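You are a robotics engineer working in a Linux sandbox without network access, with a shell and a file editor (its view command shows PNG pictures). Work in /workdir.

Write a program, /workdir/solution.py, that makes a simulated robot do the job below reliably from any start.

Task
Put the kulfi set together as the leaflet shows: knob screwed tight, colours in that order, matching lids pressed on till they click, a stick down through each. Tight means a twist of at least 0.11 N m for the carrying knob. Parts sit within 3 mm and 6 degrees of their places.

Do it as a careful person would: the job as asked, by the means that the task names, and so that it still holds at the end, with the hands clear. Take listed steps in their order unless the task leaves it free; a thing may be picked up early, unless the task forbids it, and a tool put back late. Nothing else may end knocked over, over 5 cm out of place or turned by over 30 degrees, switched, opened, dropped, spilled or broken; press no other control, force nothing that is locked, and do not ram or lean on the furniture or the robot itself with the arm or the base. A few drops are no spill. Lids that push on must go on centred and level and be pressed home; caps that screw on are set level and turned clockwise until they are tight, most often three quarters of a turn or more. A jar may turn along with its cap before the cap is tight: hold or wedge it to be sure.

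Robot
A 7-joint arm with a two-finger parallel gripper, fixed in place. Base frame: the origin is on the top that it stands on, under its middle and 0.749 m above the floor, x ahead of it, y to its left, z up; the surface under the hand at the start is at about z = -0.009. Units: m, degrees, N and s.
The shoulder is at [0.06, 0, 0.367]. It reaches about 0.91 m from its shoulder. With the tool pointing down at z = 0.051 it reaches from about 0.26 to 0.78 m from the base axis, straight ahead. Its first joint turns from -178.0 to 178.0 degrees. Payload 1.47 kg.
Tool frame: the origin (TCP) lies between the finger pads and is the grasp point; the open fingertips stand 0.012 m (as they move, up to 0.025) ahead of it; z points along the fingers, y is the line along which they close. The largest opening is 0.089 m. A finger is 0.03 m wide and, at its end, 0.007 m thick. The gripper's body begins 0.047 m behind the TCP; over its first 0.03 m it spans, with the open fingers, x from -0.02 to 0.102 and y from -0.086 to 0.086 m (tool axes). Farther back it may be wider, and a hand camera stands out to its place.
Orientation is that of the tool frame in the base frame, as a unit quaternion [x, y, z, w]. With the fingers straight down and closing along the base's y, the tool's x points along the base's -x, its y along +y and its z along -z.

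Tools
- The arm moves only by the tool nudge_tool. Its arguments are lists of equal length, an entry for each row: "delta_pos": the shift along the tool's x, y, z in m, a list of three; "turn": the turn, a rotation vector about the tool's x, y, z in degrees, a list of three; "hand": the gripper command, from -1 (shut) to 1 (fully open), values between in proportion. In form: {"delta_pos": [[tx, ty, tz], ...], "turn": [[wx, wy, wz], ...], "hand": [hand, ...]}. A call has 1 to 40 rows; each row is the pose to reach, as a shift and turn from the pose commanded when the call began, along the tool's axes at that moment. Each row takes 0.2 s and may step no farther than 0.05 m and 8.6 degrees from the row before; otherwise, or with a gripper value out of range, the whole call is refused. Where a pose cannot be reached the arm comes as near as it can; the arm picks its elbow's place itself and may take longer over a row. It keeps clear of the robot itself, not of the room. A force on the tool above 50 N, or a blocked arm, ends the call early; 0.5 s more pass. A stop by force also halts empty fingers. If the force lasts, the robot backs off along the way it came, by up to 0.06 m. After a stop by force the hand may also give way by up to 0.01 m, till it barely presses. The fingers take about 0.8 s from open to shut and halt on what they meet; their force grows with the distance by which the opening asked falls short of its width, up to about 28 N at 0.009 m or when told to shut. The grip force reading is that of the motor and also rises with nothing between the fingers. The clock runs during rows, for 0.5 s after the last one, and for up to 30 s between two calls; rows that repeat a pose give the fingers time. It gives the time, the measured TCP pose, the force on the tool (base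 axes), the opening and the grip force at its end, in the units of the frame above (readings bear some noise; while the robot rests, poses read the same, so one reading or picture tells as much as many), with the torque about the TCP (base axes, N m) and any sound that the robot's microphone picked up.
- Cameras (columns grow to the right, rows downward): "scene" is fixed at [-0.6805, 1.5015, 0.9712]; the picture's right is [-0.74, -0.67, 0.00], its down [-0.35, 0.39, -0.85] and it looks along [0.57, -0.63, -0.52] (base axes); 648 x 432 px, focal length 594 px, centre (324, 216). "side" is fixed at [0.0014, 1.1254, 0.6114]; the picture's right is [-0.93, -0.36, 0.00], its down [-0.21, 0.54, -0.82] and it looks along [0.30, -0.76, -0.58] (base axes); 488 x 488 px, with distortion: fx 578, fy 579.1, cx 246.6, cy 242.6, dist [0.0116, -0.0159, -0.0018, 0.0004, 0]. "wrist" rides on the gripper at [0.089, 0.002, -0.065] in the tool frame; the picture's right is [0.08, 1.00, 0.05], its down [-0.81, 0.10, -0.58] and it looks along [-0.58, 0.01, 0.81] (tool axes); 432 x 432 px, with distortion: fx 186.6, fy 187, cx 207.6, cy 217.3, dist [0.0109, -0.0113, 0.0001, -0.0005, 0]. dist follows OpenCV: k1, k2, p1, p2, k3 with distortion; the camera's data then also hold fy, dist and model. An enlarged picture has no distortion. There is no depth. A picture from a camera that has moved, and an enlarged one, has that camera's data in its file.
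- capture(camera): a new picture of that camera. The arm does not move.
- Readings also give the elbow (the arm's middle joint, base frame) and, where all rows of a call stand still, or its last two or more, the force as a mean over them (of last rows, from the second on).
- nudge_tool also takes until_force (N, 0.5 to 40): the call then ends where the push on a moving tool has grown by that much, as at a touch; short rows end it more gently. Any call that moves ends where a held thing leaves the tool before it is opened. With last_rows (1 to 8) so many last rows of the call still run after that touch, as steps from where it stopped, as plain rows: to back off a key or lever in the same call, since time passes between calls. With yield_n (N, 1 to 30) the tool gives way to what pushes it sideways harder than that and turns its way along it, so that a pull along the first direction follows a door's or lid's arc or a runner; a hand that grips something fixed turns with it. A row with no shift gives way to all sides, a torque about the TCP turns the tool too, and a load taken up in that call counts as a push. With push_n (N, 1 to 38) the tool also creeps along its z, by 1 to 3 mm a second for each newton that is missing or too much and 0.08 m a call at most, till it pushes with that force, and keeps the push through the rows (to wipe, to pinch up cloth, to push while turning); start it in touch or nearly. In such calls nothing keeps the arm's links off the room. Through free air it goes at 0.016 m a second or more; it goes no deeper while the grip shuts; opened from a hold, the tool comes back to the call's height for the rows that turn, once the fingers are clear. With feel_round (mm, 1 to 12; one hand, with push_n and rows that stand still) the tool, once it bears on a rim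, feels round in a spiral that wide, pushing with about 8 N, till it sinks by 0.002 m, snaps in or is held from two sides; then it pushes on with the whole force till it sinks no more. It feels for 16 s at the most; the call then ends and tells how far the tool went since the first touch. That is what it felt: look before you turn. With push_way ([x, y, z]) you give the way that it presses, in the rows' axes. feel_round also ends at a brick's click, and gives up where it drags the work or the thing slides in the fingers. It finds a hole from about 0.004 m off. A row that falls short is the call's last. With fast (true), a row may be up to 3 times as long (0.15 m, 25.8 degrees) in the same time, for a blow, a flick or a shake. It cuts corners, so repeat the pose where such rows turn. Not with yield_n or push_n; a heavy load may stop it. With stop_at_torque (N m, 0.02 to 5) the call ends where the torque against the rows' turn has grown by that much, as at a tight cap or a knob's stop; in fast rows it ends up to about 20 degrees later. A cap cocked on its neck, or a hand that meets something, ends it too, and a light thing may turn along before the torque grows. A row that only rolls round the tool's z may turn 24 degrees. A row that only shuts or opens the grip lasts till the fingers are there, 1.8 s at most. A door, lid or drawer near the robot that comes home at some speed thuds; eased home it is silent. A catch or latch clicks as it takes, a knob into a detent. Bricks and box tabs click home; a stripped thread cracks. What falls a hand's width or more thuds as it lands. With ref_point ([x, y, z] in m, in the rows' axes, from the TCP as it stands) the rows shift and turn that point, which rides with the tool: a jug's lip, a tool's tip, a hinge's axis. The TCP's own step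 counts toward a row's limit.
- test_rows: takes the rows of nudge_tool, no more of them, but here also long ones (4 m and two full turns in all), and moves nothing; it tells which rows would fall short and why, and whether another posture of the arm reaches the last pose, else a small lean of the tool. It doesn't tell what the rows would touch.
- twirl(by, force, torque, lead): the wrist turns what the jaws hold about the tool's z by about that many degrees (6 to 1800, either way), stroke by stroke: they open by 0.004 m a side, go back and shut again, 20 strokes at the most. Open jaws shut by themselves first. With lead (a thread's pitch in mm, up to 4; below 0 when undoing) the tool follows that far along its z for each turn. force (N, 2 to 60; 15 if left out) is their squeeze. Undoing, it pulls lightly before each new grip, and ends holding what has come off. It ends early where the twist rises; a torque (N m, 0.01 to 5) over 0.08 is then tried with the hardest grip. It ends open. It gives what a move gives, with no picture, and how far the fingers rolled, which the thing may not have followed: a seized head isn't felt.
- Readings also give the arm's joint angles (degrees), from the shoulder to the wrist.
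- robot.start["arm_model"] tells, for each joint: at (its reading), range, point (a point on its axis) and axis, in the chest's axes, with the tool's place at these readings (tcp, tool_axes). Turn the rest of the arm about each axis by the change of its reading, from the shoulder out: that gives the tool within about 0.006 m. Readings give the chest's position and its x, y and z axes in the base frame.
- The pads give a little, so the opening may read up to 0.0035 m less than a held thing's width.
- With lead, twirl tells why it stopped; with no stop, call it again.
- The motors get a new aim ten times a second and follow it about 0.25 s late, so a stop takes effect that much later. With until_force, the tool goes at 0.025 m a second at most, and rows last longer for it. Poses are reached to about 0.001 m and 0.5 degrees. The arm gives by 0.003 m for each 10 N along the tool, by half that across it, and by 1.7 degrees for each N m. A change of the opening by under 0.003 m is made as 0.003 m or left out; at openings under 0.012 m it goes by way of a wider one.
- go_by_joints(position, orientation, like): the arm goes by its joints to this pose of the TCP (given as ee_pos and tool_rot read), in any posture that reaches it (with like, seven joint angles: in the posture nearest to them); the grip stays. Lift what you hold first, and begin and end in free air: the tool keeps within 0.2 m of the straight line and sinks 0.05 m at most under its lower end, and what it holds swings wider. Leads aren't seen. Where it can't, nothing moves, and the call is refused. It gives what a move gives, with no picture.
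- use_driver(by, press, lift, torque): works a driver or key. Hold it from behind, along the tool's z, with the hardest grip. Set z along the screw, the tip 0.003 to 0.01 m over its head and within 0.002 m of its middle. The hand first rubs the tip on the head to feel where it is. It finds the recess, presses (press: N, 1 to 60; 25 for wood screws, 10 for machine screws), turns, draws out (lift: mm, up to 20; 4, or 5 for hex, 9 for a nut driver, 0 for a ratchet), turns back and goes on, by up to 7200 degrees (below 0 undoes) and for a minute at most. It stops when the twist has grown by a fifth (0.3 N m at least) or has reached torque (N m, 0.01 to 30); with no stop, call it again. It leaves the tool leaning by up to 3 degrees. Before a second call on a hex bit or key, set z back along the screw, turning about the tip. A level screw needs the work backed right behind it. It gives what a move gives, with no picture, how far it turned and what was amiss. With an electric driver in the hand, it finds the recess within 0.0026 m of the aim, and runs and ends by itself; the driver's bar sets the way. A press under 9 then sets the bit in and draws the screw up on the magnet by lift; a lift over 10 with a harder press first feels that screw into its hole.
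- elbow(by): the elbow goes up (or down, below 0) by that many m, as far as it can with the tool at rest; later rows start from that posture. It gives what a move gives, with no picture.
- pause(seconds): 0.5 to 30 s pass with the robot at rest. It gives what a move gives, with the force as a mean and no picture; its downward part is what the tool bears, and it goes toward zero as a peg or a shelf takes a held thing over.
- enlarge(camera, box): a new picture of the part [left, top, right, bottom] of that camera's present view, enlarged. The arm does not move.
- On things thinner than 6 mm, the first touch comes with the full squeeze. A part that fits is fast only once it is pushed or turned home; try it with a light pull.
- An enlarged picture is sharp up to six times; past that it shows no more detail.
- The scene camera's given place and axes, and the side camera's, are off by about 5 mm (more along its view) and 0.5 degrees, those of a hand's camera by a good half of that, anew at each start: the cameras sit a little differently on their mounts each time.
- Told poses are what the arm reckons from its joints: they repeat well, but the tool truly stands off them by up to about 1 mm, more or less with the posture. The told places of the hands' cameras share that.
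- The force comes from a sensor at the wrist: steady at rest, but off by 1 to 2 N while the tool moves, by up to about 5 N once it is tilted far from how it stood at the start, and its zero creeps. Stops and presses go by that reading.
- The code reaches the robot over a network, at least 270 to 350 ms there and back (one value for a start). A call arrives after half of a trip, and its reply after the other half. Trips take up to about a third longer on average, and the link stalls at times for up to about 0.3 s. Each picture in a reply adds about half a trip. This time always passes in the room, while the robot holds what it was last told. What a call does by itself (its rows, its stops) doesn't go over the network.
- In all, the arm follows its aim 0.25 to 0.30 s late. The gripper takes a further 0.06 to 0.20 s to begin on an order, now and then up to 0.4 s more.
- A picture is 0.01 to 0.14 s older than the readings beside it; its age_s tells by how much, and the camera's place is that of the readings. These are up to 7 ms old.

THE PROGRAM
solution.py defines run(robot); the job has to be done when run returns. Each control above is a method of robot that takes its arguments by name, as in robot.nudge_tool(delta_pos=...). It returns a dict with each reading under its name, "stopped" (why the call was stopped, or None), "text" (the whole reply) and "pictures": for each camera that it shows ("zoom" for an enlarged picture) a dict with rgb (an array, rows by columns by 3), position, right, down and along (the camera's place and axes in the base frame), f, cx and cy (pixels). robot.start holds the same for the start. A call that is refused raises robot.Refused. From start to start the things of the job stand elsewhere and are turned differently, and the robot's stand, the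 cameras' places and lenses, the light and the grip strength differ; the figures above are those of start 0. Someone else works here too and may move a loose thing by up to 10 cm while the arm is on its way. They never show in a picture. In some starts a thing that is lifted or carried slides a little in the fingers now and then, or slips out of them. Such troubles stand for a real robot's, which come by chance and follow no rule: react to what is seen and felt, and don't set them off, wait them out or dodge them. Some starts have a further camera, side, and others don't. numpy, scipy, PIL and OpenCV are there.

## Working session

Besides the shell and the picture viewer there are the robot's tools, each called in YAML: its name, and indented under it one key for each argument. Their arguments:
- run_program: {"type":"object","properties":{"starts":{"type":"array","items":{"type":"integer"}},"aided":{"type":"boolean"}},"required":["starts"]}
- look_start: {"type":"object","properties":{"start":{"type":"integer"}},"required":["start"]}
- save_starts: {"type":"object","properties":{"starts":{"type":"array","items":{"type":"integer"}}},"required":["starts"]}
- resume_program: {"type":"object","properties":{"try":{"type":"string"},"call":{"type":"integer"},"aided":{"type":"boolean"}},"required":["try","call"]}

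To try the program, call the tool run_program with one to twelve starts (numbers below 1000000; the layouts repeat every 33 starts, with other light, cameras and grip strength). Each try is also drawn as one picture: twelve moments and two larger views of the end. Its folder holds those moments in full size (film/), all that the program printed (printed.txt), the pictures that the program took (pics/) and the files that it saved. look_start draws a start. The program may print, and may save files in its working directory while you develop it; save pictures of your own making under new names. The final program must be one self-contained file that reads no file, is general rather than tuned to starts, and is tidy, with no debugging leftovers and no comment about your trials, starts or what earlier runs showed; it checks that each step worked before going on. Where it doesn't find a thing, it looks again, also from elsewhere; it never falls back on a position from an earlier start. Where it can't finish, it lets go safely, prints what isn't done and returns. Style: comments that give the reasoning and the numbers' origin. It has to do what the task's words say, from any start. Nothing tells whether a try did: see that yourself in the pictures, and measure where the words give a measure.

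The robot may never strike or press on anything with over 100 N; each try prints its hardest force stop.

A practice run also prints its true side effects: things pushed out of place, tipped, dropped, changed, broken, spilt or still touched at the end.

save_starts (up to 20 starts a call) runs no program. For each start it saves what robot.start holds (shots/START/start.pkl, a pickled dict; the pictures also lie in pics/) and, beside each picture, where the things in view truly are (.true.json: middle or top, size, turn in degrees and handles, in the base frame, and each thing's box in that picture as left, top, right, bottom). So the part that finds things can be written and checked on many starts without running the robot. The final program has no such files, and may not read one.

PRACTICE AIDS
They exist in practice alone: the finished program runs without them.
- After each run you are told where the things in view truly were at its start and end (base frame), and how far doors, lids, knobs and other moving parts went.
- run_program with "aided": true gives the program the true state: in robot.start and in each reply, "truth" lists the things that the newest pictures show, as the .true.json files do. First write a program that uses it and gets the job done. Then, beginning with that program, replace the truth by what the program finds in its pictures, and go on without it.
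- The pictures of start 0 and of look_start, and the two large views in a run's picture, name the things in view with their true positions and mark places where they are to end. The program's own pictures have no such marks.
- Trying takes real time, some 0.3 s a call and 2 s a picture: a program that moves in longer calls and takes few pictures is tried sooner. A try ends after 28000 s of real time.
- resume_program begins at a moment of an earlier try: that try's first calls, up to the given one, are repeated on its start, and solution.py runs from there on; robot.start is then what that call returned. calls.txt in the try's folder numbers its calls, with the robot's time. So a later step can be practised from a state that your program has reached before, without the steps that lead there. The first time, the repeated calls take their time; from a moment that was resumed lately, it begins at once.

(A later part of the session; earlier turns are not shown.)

run_program:
  starts: [66,67,85,86]

```text
start 66: the program ran to its end; ended at 1154 s after 625 calls; force stops 0; side effects: none; picture: runs/020_start66/film.png
truly, at the start (base frame, m): kulfi stand middle [0.291, 0.36, 0.053], turned -104.0 degrees; yellow kulfi mould middle [0.271, 0.562, 0.044], turned -42.0 degrees; bamboo stick middle [0.398, 0.609, 0.074], turned -94.0 degrees; pink kulfi mould middle [0.271, 0.652, 0.044], turned -85.0 degrees; bamboo stick middle [0.365, 0.608, 0.074], turned -88.0 degrees; green kulfi mould middle [0.044, 0.678, 0.04], turned 31.0 degrees; bamboo stick middle [0.397, 0.654, 0.074], turned -69.0 degrees; yellow kulfi mould middle [0.164, 0.546, 0.044], turned 150.0 degrees; bamboo stick middle [0.358, 0.655, 0.074], turned -142.0 degrees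; pink kulfi mould middle [0.264, 0.741, 0.044], turned 170.0 degrees; bamboo stick middle [0.395, 0.696, 0.074], turned -109.0 degrees; green kulfi mould middle [0.206, 0.684, 0.044], turned 68.0 degrees; bamboo stick middle [0.361, 0.697, 0.074], turned -88.0 degrees; carrying knob middle [0.351, 0.184, 0.013], turned 124.0 degrees; yellow mould lid middle [0.383, 0.037, 0.006], turned -131.0 degrees; pink mould lid middle [0.306, 0.1, 0.006], turned 155.0 degrees
truly, at the end (base frame, m): kulfi stand middle [0.292, 0.36, 0.053], turned -105.0 degrees; yellow kulfi mould middle [0.308, 0.422, 0.048], turned -53.0 degrees; bamboo stick middle [0.23, 0.344, 0.078], turned -92.0 degrees; pink kulfi mould middle [0.337, 0.315, 0.048], turned 146.0 degrees; bamboo stick middle [0.275, 0.299, 0.078], turned -98.0 degrees; green kulfi mould middle [0.231, 0.344, 0.048], turned -27.0 degrees; bamboo stick middle [0.246, 0.405, 0.078], turned -60.0 degrees; yellow kulfi mould middle [0.276, 0.299, 0.048], turned 118.0 degrees; bamboo stick middle [0.338, 0.315, 0.078], turned -172.0 degrees; pink kulfi mould middle [0.246, 0.405, 0.048], turned 100.0 degrees; bamboo stick middle [0.308, 0.422, 0.078], turned -119.0 degrees; green kulfi mould middle [0.353, 0.377, 0.048], turned 44.0 degrees; bamboo stick middle [0.353, 0.377, 0.078], turned -80.0 degrees; carrying knob middle [0.292, 0.36, 0.121], turned 116.0 degrees; yellow mould lid middle [0.276, 0.299, 0.1], turned -113.0 degrees; pink mould lid middle [0.337, 0.315, 0.1], turned -153.0 degrees

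start 67: the program ran to its end; ended at 544 s after 293 calls; force stops 0; side effects: kulfi mould is still touched; picture: runs/020_start67/film.png
truly, at the start (base frame, m): kulfi stand middle [0.294, 0.12, 0.053], turned -90.0 degrees; pink kulfi mould middle [0.284, 0.292, 0.044], turned -31.0 degrees; bamboo stick middle [0.388, 0.341, 0.074], turned -130.0 degrees; green kulfi mould middle [0.047, 0.363, 0.04], turned -54.0 degrees; bamboo stick middle [0.36, 0.333, 0.074], turned -78.0 degrees; yellow kulfi mould middle [0.254, 0.375, 0.044], turned 168.0 degrees; bamboo stick middle [0.379, 0.385, 0.074], turned -132.0 degrees; pink kulfi mould middle [-0.051, 0.384, 0.04], turned -102.0 degrees; bamboo stick middle [0.351, 0.377, 0.074], turned -78.0 degrees; green kulfi mould middle [0.245, 0.473, 0.044], turned -56.0 degrees; bamboo stick middle [0.375, 0.428, 0.074], turned -78.0 degrees; yellow kulfi mould middle [0.169, 0.318, 0.044], turned -153.0 degrees; bamboo stick middle [0.341, 0.421, 0.074], turned -78.0 degrees; carrying knob middle [0.289, -0.126, 0.013], turned 172.0 degrees; pink mould lid middle [0.403, -0.159, 0.006], turned 163.0 degrees; green mould lid middle [0.369, -0.08, 0.006], turned -145.0 degrees
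truly, at the end (base frame, m): kulfi stand middle [0.294, 0.12, 0.053], turned -91.0 degrees; pink kulfi mould middle [0.293, 0.057, 0.048], turned 154.0 degrees; bamboo stick middle [0.388, 0.341, 0.074], turned -130.0 degrees; green kulfi mould middle [0.238, 0.154, 0.048], turned -160.0 degrees; bamboo stick middle [0.36, 0.333, 0.074], turned -78.0 degrees; yellow kulfi mould middle [0.254, 0.375, 0.044], turned 168.0 degrees; bamboo stick middle [0.379, 0.385, 0.074], turned -132.0 degrees; pink kulfi mould middle [0.293, 0.185, 0.048], turned -22.0 degrees; bamboo stick middle [0.351, 0.377, 0.074], turned -78.0 degrees; green kulfi mould middle [0.349, 0.087, 0.048], turned -96.0 degrees; bamboo stick middle [0.375, 0.428, 0.074], turned -78.0 degrees; yellow kulfi mould middle [0.169, 0.317, 0.26], turned -153.0 degrees; bamboo stick middle [0.341, 0.421, 0.074], turned -78.0 degrees; carrying knob middle [0.294, 0.12, 0.121], turned 62.0 degrees; pink mould lid middle [0.403, -0.159, 0.006], turned 163.0 degrees; green mould lid middle [0.369, -0.08, 0.006], turned -145.0 degrees
mould: the arm would not go there: it found no way there; nothing moved
mould: the arm would not go there: it found no way there; nothing moved
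mould: the arm would not go there: it found no way there; nothing moved
mould: the arm would not go there: it found no way there; nothing moved
mould: the arm would not go there: it found no way there; nothing moved
mould: the arm would not go there: it found no way there; nothing moved
^^^^^^^^^^^^^^^^^^^^
  File "solution.py", line 1397, in f
    r = g(s, *a, **k)
  File "solution.py", line 1068, in approach
    self.travel(route.joints)
    ~~~~~~~~~~~^^^^^^^^^^^^^^
  File "solution.py", line 1063, in travel
    self.arm.travel(joints, np.concatenate([hand_corners(self.arm.gap)] + load), self.room)
    ~~~~~~~~~~~~~~~^^^^^^^^^^^^^^^^^^^^^^^^^^^^^^^^^^^^^^^^^^^^^^^^^^^^^^^^^^^^^^^^^^^^^^^^
  File "solution.py", line 355, in travel
    self.swing_to(leg)
    ~~~~~~~~~~~~~^^^^^
  File "solution.py", line 320, in swing_to
    raise Setback(f"the arm would not go there: {refusal}") from None
<run_path>.Setback: the arm would not go there: it found no way there; nothing moved

start 85: the program ran to its end; ended at 901 s after 478 calls; force stops 2, the hardest at 50 N; side effects: kulfi lid is still touched; picture: runs/020_start85/film.png
truly, at the start (base frame, m): kulfi stand middle [0.285, 0.168, 0.059], turned -100.0 degrees; green kulfi mould middle [0.267, 0.429, 0.051], turned -90.0 degrees; bamboo stick middle [0.404, 0.382, 0.08], turned -38.0 degrees; yellow kulfi mould middle [0.183, 0.368, 0.051], turned -8.0 degrees; bamboo stick middle [0.373, 0.372, 0.08], turned -40.0 degrees; pink kulfi mould middle [0.271, 0.339, 0.051], turned 12.0 degrees; bamboo stick middle [0.39, 0.424, 0.08], turned -74.0 degrees; green kulfi mould middle [0.299, 0.519, 0.051], turned 21.0 degrees; bamboo stick middle [0.363, 0.415, 0.08], turned -59.0 degrees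; yellow kulfi mould middle [0.188, 0.528, 0.051], turned -152.0 degrees; bamboo stick middle [0.382, 0.466, 0.08], turned -63.0 degrees; pink kulfi mould middle [0.047, 0.424, 0.047], turned -67.0 degrees; bamboo stick middle [0.348, 0.456, 0.08], turned -37.0 degrees; carrying knob middle [0.15, -0.098, 0.021], turned -121.0 degrees; green mould lid middle [0.264, -0.103, 0.015], turned -52.0 degrees; yellow mould lid middle [0.177, -0.022, 0.015], turned -10.0 degrees
truly, at the end (base frame, m): kulfi stand middle [0.286, 0.168, 0.059], turned -100.0 degrees; green kulfi mould middle [0.274, 0.106, 0.054], turned -10.0 degrees; bamboo stick middle [0.404, 0.382, 0.08], turned -38.0 degrees; yellow kulfi mould middle [0.238, 0.209, 0.054], turned 22.0 degrees; bamboo stick middle [0.373, 0.372, 0.08], turned -40.0 degrees; pink kulfi mould middle [0.228, 0.146, 0.054], turned -38.0 degrees; bamboo stick middle [0.39, 0.424, 0.08], turned -74.0 degrees; green kulfi mould middle [0.296, 0.229, 0.054], turned 140.0 degrees; bamboo stick middle [0.363, 0.415, 0.08], turned -59.0 degrees; yellow kulfi mould middle [0.333, 0.127, 0.054], turned 177.0 degrees; bamboo stick middle [0.382, 0.466, 0.08], turned -63.0 degrees; pink kulfi mould middle [0.343, 0.189, 0.054], turned -117.0 degrees; bamboo stick middle [0.348, 0.456, 0.08], turned -37.0 degrees; carrying knob middle [0.286, 0.168, 0.125], turned -8.0 degrees; green mould lid middle [0.296, 0.229, 0.105], turned 17.0 degrees; yellow mould lid middle [0.165, -0.017, 0.015], turned -13.0 degrees
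knob: the knob does not get tight
knob: the knob does not get tight
lid: the fingers missed the lid
lid: the fingers missed the lid
lid: the fingers missed the lid
lid: stopped in row 1: the force on the tool passed its limit at 50 N (the readings are from after the stop); the commanded pose is now the measured one
lid: stopped in row 3: the held thing left the tool; the commanded pose is now the measured one
lid: stopped in row 1: the force on the tool passed its limit at 50 N (the readings are from after the stop); the commanded pose is now the measured one
~~~~~^^^^^^
  File "solution.py", line 1217, in close
    arm.set_gap(max(width - MM * handling.squeeze, 0))
    ~~~~~~~~~~~^^^^^^^^^^^^^^^^^^^^^^^^^^^^^^^^^^^^^^^
  File "solution.py", line 295, in set_gap
    self.move(self.aim, still=1)
    ~~~~~~~~~^^^^^^^^^^^^^^^^^^^
  File "solution.py", line 283, in move
    return self.nudge(shift, turn, count, still, **options)
           ~~~~~~~~~~^^^^^^^^^^^^^^^^^^^^^^^^^^^^^^^^^^^^^^
  File "solution.py", line 275, in nudge
    raise Setback(stop or "the arm fell short of a pose")
<run_path>.Setback: stopped in row 1: the force on the tool passed its limit at 50 N (the readings are from after the stop); the commanded pose is now the measured one

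start 86: the program ran to its end; ended at 440 s after 227 calls; force stops 0; side effects: kulfi mould is still touched; picture: runs/020_start86/film.png
truly, at the start (base frame, m): kulfi stand middle [0.248, 0.107, 0.064], turned -84.0 degrees; pink kulfi mould middle [0.252, 0.265, 0.053], turned 133.0 degrees; bamboo stick middle [0.334, 0.34, 0.086], turned -61.0 degrees; green kulfi mould middle [0.133, 0.259, 0.053], turned -47.0 degrees; bamboo stick middle [0.296, 0.333, 0.086], turned -77.0 degrees; yellow kulfi mould middle [0.187, 0.35, 0.053], turned -52.0 degrees; bamboo stick middle [0.321, 0.39, 0.086], turned -77.0 degrees; pink kulfi mould middle [0.019, 0.363, 0.05], turned -49.0 degrees; bamboo stick middle [0.29, 0.379, 0.086], turned -89.0 degrees; green kulfi mould middle [0.181, 0.444, 0.053], turned -112.0 degrees; bamboo stick middle [0.314, 0.437, 0.086], turned -40.0 degrees; yellow kulfi mould middle [0.095, 0.414, 0.053], turned 128.0 degrees; bamboo stick middle [0.278, 0.428, 0.086], turned -78.0 degrees; carrying knob middle [0.28, -0.069, 0.02], turned -48.0 degrees; pink mould lid middle [0.38, -0.15, 0.013], turned 150.0 degrees; green mould lid middle [0.209, -0.116, 0.013], turned 1.0 degrees
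truly, at the end (base frame, m): kulfi stand middle [0.248, 0.107, 0.064], turned -84.0 degrees; pink kulfi mould middle [0.254, 0.039, 0.058], turned 43.0 degrees; bamboo stick middle [0.334, 0.34, 0.086], turned -61.0 degrees; green kulfi mould middle [0.134, 0.259, 0.262], turned -47.0 degrees; bamboo stick middle [0.296, 0.333, 0.086], turned -77.0 degrees; yellow kulfi mould middle [0.187, 0.35, 0.053], turned -52.0 degrees; bamboo stick middle [0.321, 0.39, 0.086], turned -77.0 degrees; pink kulfi mould middle [0.24, 0.177, 0.058], turned -128.0 degrees; bamboo stick middle [0.29, 0.379, 0.086], turned -89.0 degrees; green kulfi mould middle [0.181, 0.444, 0.053], turned -112.0 degrees; bamboo stick middle [0.314, 0.437, 0.086], turned -40.0 degrees; yellow kulfi mould middle [0.095, 0.414, 0.053], turned 128.0 degrees; bamboo stick middle [0.278, 0.428, 0.086], turned -78.0 degrees; carrying knob middle [0.248, 0.107, 0.137], turned 59.0 degrees; pink mould lid middle [0.38, -0.15, 0.013], turned 150.0 degrees; green mould lid middle [0.209, -0.116, 0.013], turned 1.0 degrees
mould: the arm would not go there: it found no way there; nothing moved
mould: the arm would not go there: it found no way there; nothing moved
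mould: the arm would not go there: it found no way there; nothing moved
mould: the arm would not go there: it found no way there; nothing moved
mould: the arm would not go there: it found no way there; nothing moved
mould: the arm would not go there: it found no way there; nothing moved
mould: the arm would not go there: it found no way there; nothing moved
^^^^^^^^^^^^^^^^^^^^
  File "solution.py", line 1397, in f
    r = g(s, *a, **k)
  File "solution.py", line 1068, in approach
    self.travel(route.joints)
    ~~~~~~~~~~~^^^^^^^^^^^^^^
  File "solution.py", line 1063, in travel
    self.arm.travel(joints, np.concatenate([hand_corners(self.arm.gap)] + load), self.room)
    ~~~~~~~~~~~~~~~^^^^^^^^^^^^^^^^^^^^^^^^^^^^^^^^^^^^^^^^^^^^^^^^^^^^^^^^^^^^^^^^^^^^^^^^
  File "solution.py", line 354, in travel
    self.swing_to(via)
    ~~~~~~~~~~~~~^^^^^
  File "solution.py", line 320, in swing_to
    raise Setback(f"the arm would not go there: {refusal}") from None
<run_path>.Setback: the arm would not go there: it found no way there; nothing moved
```

```bash
cd /workdir && ls runs | tail -8 && wc -l src/*.py && cat dev/mk.sh && cat dev/debug_tail.py
```

```text
019_start48
019_start52
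019_start53
019_start61
020_start66
020_start67
020_start85
020_start86
   99 src/a_geometry.py
  256 src/b_arm.py
   89 src/c_camera.py
  119 src/d_shapes.py
  169 src/e_fit.py
  158 src/f_scene.py
  129 src/g_plan.py
  340 src/h_job.py
 1359 total
#!/bin/bash
cd /workdir
python3 - "$@" <<'P'
import glob,sys
s='\n\n'.join(open(f).read() for f in sorted(glob.glob('src/*.py')))
for f in sys.argv[1:]: s+=open(f'dev/{f}_tail.py').read()
compile(s,'solution.py','exec'); open('solution.py','w').write(s); print(len(s.splitlines()),'lines')
P


# ======== debug
import time as _time, pickle as _pickle, traceback as _tb, os as _os
np.set_printoptions(precision=1, suppress=True, linewidth=200)
_LOG = open('log.txt', 'w'); _REC = []; _S = {'n': 0, 't': 0, 't0': _time.time()}
def log(*a): print(f"[{_S['n']} {_S['t']:.0f}s]", *a, file=_LOG, flush=True)
class _Spy:
    def __init__(s, r): s.r = r; s.start = r.start; s.Refused = r.Refused
    def __getattr__(s, k):
        def f(**kw):
            try: R = getattr(s.r, k)(**kw)
            except s.r.Refused as e: log('REFUSED', k, e, np.round(kw.get('like', 0))); raise
            _S['n'] += 1; _S['t'] = R.get('t', _S['t'])
            if R.get('heard'): log('heard', R['heard'])
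            if R.get('stopped') and 'asked' not in R['stopped'] or 'out of reach' in R['text'] or 'fall short' in R['text']: log('TEXT', k, R['text'][:600].replace('\n', ' | '))
            return R
        return f
def _show(t): return f"{describe(t)} {t.foot*1000} tilt {angle_between(t.axis, UP):.1f} m {t.match:.2f}"
def _wrap(cls, name, after=None, before=None):
    g = getattr(cls, name)
    def f(s, *a, **k):
        if before: log(name + '>', before(s, *a, **k))
        r = g(s, *a, **k)
        if after: log(name, after(s, r, *a, **k))
        return r
    setattr(cls, name, f)
def _pic(v): return dict(rgb=v.rgb, f=v.focal, cx=v.centre[0]+.5, cy=v.centre[1]+.5, position=v.told_eye, right=v.told_axes[:,0], down=v.told_axes[:,1], along=v.told_axes[:,2], mount=v.mount_error)
def _th(t): return dict(vars(t), shape=t.shape.name)
_fw = fit_widely
def fit_widely(guess, views, tries, **k):
    r = _fw(guess, views, tries, **k); who = _tb.extract_stack()[-2].name
    if who != 'find_stand':
        ax = k.get('axes', _S['job'].arm.rot)
        log(f'  #{len(_REC)}', who, _show(r), 'd(tool)', (r.head - guess.head) @ ax * 1000, 'turn', rotation_vector(r.rot @ guess.rot.T) @ ax)
        _REC.append(dict(who=who, guess=_th(guess), seen=_th(r), view=_pic(views[0]), k=k, pos=_S['job'].arm.pos, rot=_S['job'].arm.rot, gap=_S['job'].arm.opening))
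    return r
_wrap(Job, 'study', lambda s, r: f"{_show(s.scene.stand)} s {s.scene.scale:.3f} mount {s.camera.mount_error*[1000,1000,1000,10,10,10]} {s.scene.step_colours}")
_wrap(Scene, 'take_stock', lambda s, r, v: _REC.append(dict(who='stock', views=[_pic(x) for x in v], stacks=[[_th(t) for t in k] for k in s.stacks], white=s.white, leaflet=_th(s.leaflet))) or f'#{len(_REC)-1}' + ''.join('\n      ' + _show(t) for t in s.loose))
_wrap(Scene, 'follow_stand', lambda s, r, v: _show(s.stand))
_wrap(Job, 'approach', lambda s, r, R: f"at {s.arm.joints.round()}", lambda s, R: f"grip {R.grip*1000} yaw {wrap(R.yaw-heading(R.grip-SHOULDER)):.0f} lean {R.lean:.0f} q {R.joints.round()}")
_wrap(Job, 'recheck', lambda s, r, p: _show(r))
_wrap(Job, 'grip', lambda s, r, p: f"opening {s.arm.opening*1000:.1f} of {p.scale*HANDLING[p.shape].width:.1f} held {s.held.foot*1000} F {s.arm.force} q {s.arm.joints.round()}")
_wrap(Job, 'lower', lambda s, r, seat, o: f"{r} off {o*1000} foot-seat {(s.carried().foot-seat.foot)*1000} F {s.arm.force-s.free_force} q {s.arm.joints.round()}")
_wrap(Job, 'press', lambda s, r: f"{r} F {s.arm.force-s.free_force} max {_S.pop('F', 0)}", lambda s: _S.pop('F', 0) is None or '')
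_wrap(Job, 'screw', lambda s, r, k: f"{r} M {s.arm.moment*100} F {s.arm.force} z {s.arm.pos*1000}")
_wrap(Job, 'persist', None, lambda s, k, sh: f"======== {k[0].colour} {sh.name} r {norm(level(k[0].foot-SHOULDER)):.3f} real {_time.time()-_S['t0']:.0f}")
_rd = Arm.read
def _read(s, R):
    _rd(s, R)
    if norm(s.force) > norm(_S.get('F', np.zeros(3))): _S['F'] = s.force
Arm.read = _read
_ji = Job.__init__
def _init(s, r): _S['job'] = s; _ji(s, r)
Job.__init__ = _init
_run = run; _print = print
def print(*a, **k):
    _print(*a, **k)
    if 'file' not in k: log('PRINT', *a)
def run(robot):
    try: _run(_Spy(robot))
    except Exception: print(_tb.format_exc()[-700:])
    finally: _pickle.dump(_REC, open('rec.pkl', 'wb')); log('end real', _time.time() - _S['t0'])
```

```bash
cd /workdir && cat src/a_*.py src/b_*.py
```

```text
"""Put a kulfi set together as its leaflet shows.

The hand camera sweeps the table, is calibrated on the stand and reads the leaflet.  Then knob,
moulds, lids and sticks are fitted in the leaflet's order.  Each part is measured again right before
it is gripped, and once more in the fingers right before it is set down; each step is checked by
touch, by sound or by sight.

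Lengths are in m and angles in degrees, except in the tables marked mm.
"""
import itertools
from dataclasses import dataclass, field, replace

import cv2
import numpy as np
from scipy.optimize import least_squares
from scipy.spatial.transform import Rotation

MM = 0.001
UP = np.array([0.0, 0.0, 1.0])


class Setback(Exception):
    """A step did not work out; it may be tried again."""


class Slipped(Setback):
    """The part has left the fingers."""


# ------------------------------------------------------------------------------------- geometry

def norm(v):
    return np.linalg.norm(v, axis=-1)


def unit(v):
    return v / np.maximum(norm(v), 1e-12)[..., None]


def dot(a, b):
    return np.sum(a * b, axis=-1)


def wrap(angle, period=360):
    return (angle + period / 2) % period - period / 2


def heading(v):
    return np.degrees(np.arctan2(v[..., 1], v[..., 0]))


def toward(angle):
    """The level unit vector with this heading."""
    a = np.radians(angle)
    return np.stack([np.cos(a), np.sin(a), np.zeros_like(a)], axis=-1)


def level(v):
    return v * [1, 1, 0]


def angle_between(a, b):
    return np.degrees(np.arccos(np.clip(dot(unit(a), unit(b)), -1, 1)))


def about(axis, angle):
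    """Rotation matrices about "x", "y" or "z", for an angle or an array of angles."""
    a = np.radians(angle)
    k = "xyz".index(axis)
    i, j = (k + 1) % 3, (k + 2) % 3
    rot = np.zeros(np.shape(a) + (3, 3))
    rot[..., k, k] = 1
    rot[..., i, i] = rot[..., j, j] = np.cos(a)
    rot[..., j, i], rot[..., i, j] = np.sin(a), -np.sin(a)
    return rot


def apply(rot, v):
    return (rot @ np.asarray(v)[..., None])[..., 0]


def inverse(rot):
    return np.swapaxes(rot, -1, -2)


def swing(a, b):
    """The least rotation that takes the direction a to the direction b."""
    return Rotation.from_rotvec(unit(np.cross(a, b)) * angle_between(a, b), degrees=True).as_matrix()


def rotation_vector(rot):
    return Rotation.from_matrix(rot).as_rotvec(degrees=True)


def tool_axes(yaw, lean=0.0):
    """Fingers down, the camera's side heading `yaw`; `lean` swings the fingertips to that side."""
    return about("z", yaw) @ about("x", 180) @ about("y", lean)


# ----------------------------------------------------------------------------------- kinematics

# The links of robot.start["arm_model"] with every joint turned back to zero.  The joints then turn
# about z and y by turns.
SHOULDER = np.array([0.06, 0, 0.367])
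UPPER_ARM = np.array([0.0525, 0, 0.293])
FOREARM = np.array([-0.0775, 0, 0.3425])
WRIST_TO_TCP = np.array([-0.076, 0, 0.247])
JOINT_LOW = np.array([-175, -116, -175, -3, -175, -95, -175])
JOINT_HIGH = np.array([175, 118, 175, 181, 175, 178, 175])

# The robot's own stand, triangulated from the fixed cameras: a plate with a pole on it.
PLATE_LOW, PLATE_HIGH = np.array([-0.14, -0.135, -1]), np.array([0.138, 0.215, 0.1])
POLE = np.array([-0.101, 0.166, 0])
COLUMN_RADIUS = 0.063
PLATE_CORNERS = np.array([(-0.14, -0.135, 0.1), (0.138, -0.135, 0.1), (0.138, 0.215, 0.1), (-0.14, 0.215, 0.1)])
ROBOT_EDGES = np.concatenate(
    [*np.linspace(PLATE_CORNERS, np.roll(PLATE_CORNERS, 1, axis=0), 30)]
    + [level(SHOULDER) + z * UP + COLUMN_RADIUS * toward(np.arange(-150, 151, 15)) for z in np.arange(0.12, 0.43, 0.03)])

# The wrist stands 76 mm beside the tool's axis.  Usually it is on the shoulder's side (family 0),
# and the folded elbow then keeps an upright tool 0.215 m from the first joint.  With the wrist
# turned to the far side the tool comes in to 0.14 m.  Families 1 to 4 are those postures, by the
# signs of joints 5 and 2.  Straight moves stay within a family.
FAMILIES = 5
WRIST_SIDE = np.array([0, 1, 1, -1, -1])
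UNFIT = 1000.0      # the cost of what cannot be done


def forward(joints):
    """TCP, tool axes and the upper arm's axes for joint angles (..., 7)."""
    q = np.moveaxis(joints, -1, 0)
    upper = about("z", q[0]) @ about("y", q[1]) @ about("z", q[2])
    fore = upper @ about("y", q[3])
    wrist = fore @ about("z", q[4]) @ about("y", q[5])
    pos = SHOULDER + upper @ UPPER_ARM + fore @ FOREARM + wrist @ WRIST_TO_TCP
    return pos, wrist @ about("z", q[6] + 180), upper


def postures(pos, rot):
    """Joint angles (..., n, 7) that reach the poses, NaN where there are none.

    The last joint is tried in steps.  That fixes the wrist's centre; its distance from the shoulder
    gives the elbow's angle, its direction joints 5 and 6, and the shoulder makes up the rest.
    """
    def pitch(v):
        return np.degrees(np.arctan2(v[..., 0], v[..., 2]))

    q7 = np.arange(-170.0, 171, 10)
    wrist = rot[..., None, :, :] @ about("z", 180 - q7)
    centre = apply(inverse(wrist), pos[..., None, :] - SHOULDER) - WRIST_TO_TCP
    a, b = norm(UPPER_ARM), norm(FOREARM)
    with np.errstate(invalid="ignore"):
        bend = np.degrees(np.arccos((dot(centre, centre) - a * a - b * b) / (2 * a * b)))
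        q4 = bend + pitch(UPPER_ARM) - pitch(FOREARM)
        span = about("y", -q4) @ UPPER_ARM + FOREARM
        twist = np.degrees(np.arcsin(-centre[..., 1] / span[..., 0]))
    found = []
    for q5 in (twist, wrap(180 - twist)):
        q6 = wrap(pitch(apply(about("z", -q5), span)) - pitch(centre))
        upper = wrist @ about("y", -q6) @ about("z", -q5) @ about("y", -q4)
        for sign in (1, -1):
            q1, q3 = heading(sign * upper[..., 2]), heading(sign * upper[..., 2, :] * [-1, 1, 1])
            q2 = sign * angle_between(upper[..., 2], UP)
            found.append(np.stack([q1, q2, q3, q4, q5, q6, q7 + 0 * q4], axis=-1))
    return np.concatenate(found, axis=-2)


def family(joints):
    return np.where(abs(joints[..., 4]) <= 90, 0, 1 + (joints[..., 1] > 0) + 2 * (joints[..., 4] < 0))


def robot_room(points):
    """How far points are from the robot's plate, pole and column."""
    plate = np.maximum(PLATE_LOW - points, points - PLATE_HIGH).max(axis=-1)
    column = np.maximum(norm(level(points - SHOULDER)) - COLUMN_RADIUS, points[..., 2] - 0.43)
    return np.min([plate, column, norm(level(points) - POLE) - 0.04], axis=0)


def pole_room(joints):
    """Room between the pole and the elbow (its housing stands 70 mm to one side) or the wrist."""
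    upper = forward(joints)[2]
    elbow = SHOULDER + upper @ UPPER_ARM
    wrist = elbow + upper @ about("y", joints[..., 3]) @ FOREARM
    places = np.stack([elbow, elbow - 0.07 * upper[..., 1], wrist])
    return norm(level(places) - POLE).min(axis=0) - 0.115


def strain(joints):
    """How awkward postures are: near the joints' ends, twisted, or with the elbow hanging low."""
    spare = np.minimum(joints - JOINT_LOW, JOINT_HIGH - joints)
    spare[..., 3] = np.minimum(spare[..., 3], joints[..., 3] - 30)      # the elbow is straight at 23
    cost = np.sum(np.maximum(1 - spare / 30, 0) ** 3, axis=-1) * 4
    cost += np.sin(np.radians(joints[..., 4])) ** 2
    cost += np.maximum(abs(joints[..., 1]) - 60, 0) / 40
    cost += np.maximum(1 - pole_room(joints) / 0.04, 0)
    possible = (spare.min(axis=-1) > 3) & (pole_room(joints) > 0)
    possible &= (family(joints) > 0) | (abs(joints[..., 2]) <= 90) & (joints[..., 5] > 0)
    return np.where(possible, cost, UNFIT)


def easiest(pos, rot):
    """For each family, the strain (..., FAMILIES) and the joint angles of its easiest posture."""
    joints = postures(pos, rot)
    member = family(joints)[..., None, :] == np.arange(FAMILIES)[:, None]
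    cost = np.where(member, strain(joints)[..., None, :], UNFIT)
    return cost.min(axis=-1), np.take_along_axis(joints, cost.argmin(axis=-1)[..., None], axis=-2)


def effort(start, goal):
    """What a change of posture costs; turning the wrist to its other side is a wide swing."""
    turned = abs(WRIST_SIDE[family(start)] - WRIST_SIDE[family(goal)])
    return np.nan_to_num(abs(goal - start) @ [1, 0, 1, 0, 0, 0, 0.2]) / 400 + 0.7 * turned


# ------------------------------------------------------------------------------------------ arm

FULL_GAP = 0.089


def finger_reach(gap):
    """How far the fingertips stand ahead of the TCP.  They swing on 52 mm links, which gives the
    stated 0.012 m when open and 0.025 m at the most."""
    return 0.025 - 0.052 + np.sqrt(0.052 ** 2 - (gap / 2 - 0.01) ** 2)


class Arm:
    """Moves the robot in the base frame and keeps its latest readings."""

    def __init__(self, robot):
        self.robot = robot
        self.held_width = None      # the opening at which a part is held
        self.heard = ""
        self.read(robot.start)
        self.gap = self.opening     # the opening asked
        self.aim, self.aim_rot = self.pos, self.rot     # the pose asked, from which rows count

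    def read(self, reply):
        self.pos = np.array(reply["ee_pos"])
        self.rot = Rotation.from_quat(reply["tool_rot"]).as_matrix()
        self.joints = np.array(reply["joint angles"])
        self.force = np.array(reply.get("mean force", reply["force"]))
        self.moment = np.array(reply["moment"])
        self.opening = reply["finger_gap"]
        self.heard += str(reply.get("heard", ""))

    def check_hold(self):
        if self.held_width is not None and self.opening < self.held_width - 2.5 * MM:
            self.held_width = None
            raise Slipped("it slipped out of the fingers")

    def rows(self, shifts, turns):
        hand = float(np.clip(2 * self.gap / FULL_GAP - 1, -1, 1))
        return dict(delta_pos=np.asarray(shifts, float).tolist(),
                    turn=np.asarray(turns, float).tolist(), hand=[hand] * len(shifts))

    def nudge(self, shift, turn, count, still=0, **options):
        """Shift and turn in the tool's axes.  Tells whether a stop asked for in `options` came."""
        share = np.minimum(np.arange(1, count + still + 1) / count, 1)[:, None]
        start, way = self.aim, self.aim_rot @ shift
        reply = self.robot.nudge_tool(**self.rows(share * shift, share * turn), **options)
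        self.read(reply)
        stop = reply["stopped"] or ""
        short = "out of reach" in reply["text"]
        if "row's line" in stop:
            self.aim = start + unit(way) * dot(self.pos - start, unit(way))
        elif stop or short:
            self.aim, self.aim_rot = self.pos, self.rot
        else:
            self.aim = start + way
            self.aim_rot = self.aim_rot @ Rotation.from_rotvec(turn, degrees=True).as_matrix()
        self.check_hold()
        if short or stop and "asked" not in stop:
            raise Setback(stop or "the arm fell short of a pose")
        return bool(stop)

    def move(self, pos, rot=None, step=0.04, still=0, **options):
        """Go in a straight line, `step` per row, and stand there for `still` rows."""
        shift = (pos - self.aim) @ self.aim_rot
        turn = np.zeros(3) if rot is None else rotation_vector(self.aim_rot.T @ rot)
        count = int(np.clip(np.ceil(max(norm(shift) / step, norm(turn) / 8)), 1, 40 - still))
        return self.nudge(shift, turn, count, still, **options)

    def feel(self, pos, force=3.0, step=0.002):
        """Go slowly toward `pos`; tells whether the tool met something on the way."""
        return self.move(pos, step=step, until_force=force)

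    def roll(self, angle, advance=0.0, still=0, **options):
        count = int(np.ceil(abs(angle) / 20))
        return self.nudge(advance * UP, angle * UP, count, still, **options)

    def set_gap(self, gap):
        self.gap, self.held_width = gap, None
        self.move(self.aim, still=1)

    def rest(self):
        """Let the arm's swaying die down, so that pictures and readings agree."""
        self.read(self.robot.pause(seconds=0.5))
        self.check_hold()

    def reaches(self, places, rot):
        """Whether straight moves through these places are within reach from the present posture."""
        turns = [rotation_vector(self.aim_rot.T @ rot)] * len(places)
        reply = self.robot.test_rows(**self.rows((np.array(places) - self.aim) @ self.aim_rot, turns))
        return "fall short" not in reply["text"]

    def swing_to(self, joints):
        """Go straight in joint space, in pieces that keep within go_by_joints' corridor."""
        path, rots, _ = forward(np.linspace(self.joints, joints, 13))
        bulge = norm(path - np.linspace(path[0], path[-1], 13)).max()
        if bulge > 0.12 or path[:, 2].min() < path[[0, -1], 2].min() - 0.03:
            self.swing_to((self.joints + joints) / 2)
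            self.swing_to(joints)
            return
        try:
            reply = self.robot.go_by_joints(position=path[-1].tolist(), like=joints.tolist(),
                                            orientation=Rotation.from_matrix(rots[-1]).as_quat().tolist())
        except self.robot.Refused as refusal:
            raise Setback(f"the arm would not go there: {refusal}") from None
        self.read(reply)
        self.aim, self.aim_rot = (self.pos, self.rot) if reply["stopped"] else (path[-1], rots[-1])
        self.check_hold()
        if reply["stopped"]:
            raise Setback(reply["stopped"])

    def detour(self, goal, outline, room):
        """A posture to pass on the way to `goal`, or None where the direct way is clear.

        `outline` are points of the hand and its load in the tool frame; `room` gives the clearance
        of points in the base frame.
        """
        share = np.linspace(0, 1, 9)[:, None, None]
        offsets = np.random.default_rng(0).normal(size=(400, 7)) * np.linspace(0, 25, 400)[:, None]
        vias = np.clip((self.joints + goal) / 2 + offsets, JOINT_LOW + 3, JOINT_HIGH - 3)
        paths = np.concatenate([self.joints + share * (vias - self.joints), vias + share * (goal - vias)])
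        pos, rot, _ = forward(paths)
        clear = np.minimum(room(pos[..., None, :] + outline @ inverse(rot)).min(axis=-1), pole_room(paths))
        lack = np.maximum(min(0, clear[0, 0] - 0.005, clear[-1, 0] - 0.005) - clear.min(axis=0), 0)
        best = np.argmin(50 * lack + norm(np.diff(pos, axis=0)).sum(axis=0) + norm(offsets) / 100)
        return vias[best] if lack[0] > lack[best] else None

    def travel(self, goal, outline, room):
        """Go through free air to the posture `goal`."""
        legs = [goal]
        if WRIST_SIDE[family(self.joints)] != WRIST_SIDE[family(goal)]:
            # The wrist turns over with the hand in line with the forearm.  Drawn back and raised, the
            # hand then stays within 0.4 m of the shoulder; facing left, the elbow misses the pole.
            facing = np.clip(heading(self.pos - SHOULDER), 15, 80)
            legs = [np.array([facing, -70, 0, 150, q[4], 0, q[6]]) for q in (self.joints, goal)] + legs
        for leg in legs:
            via = self.detour(leg, outline, room)
            if via is not None:
                self.swing_to(via)
            self.swing_to(leg)
```

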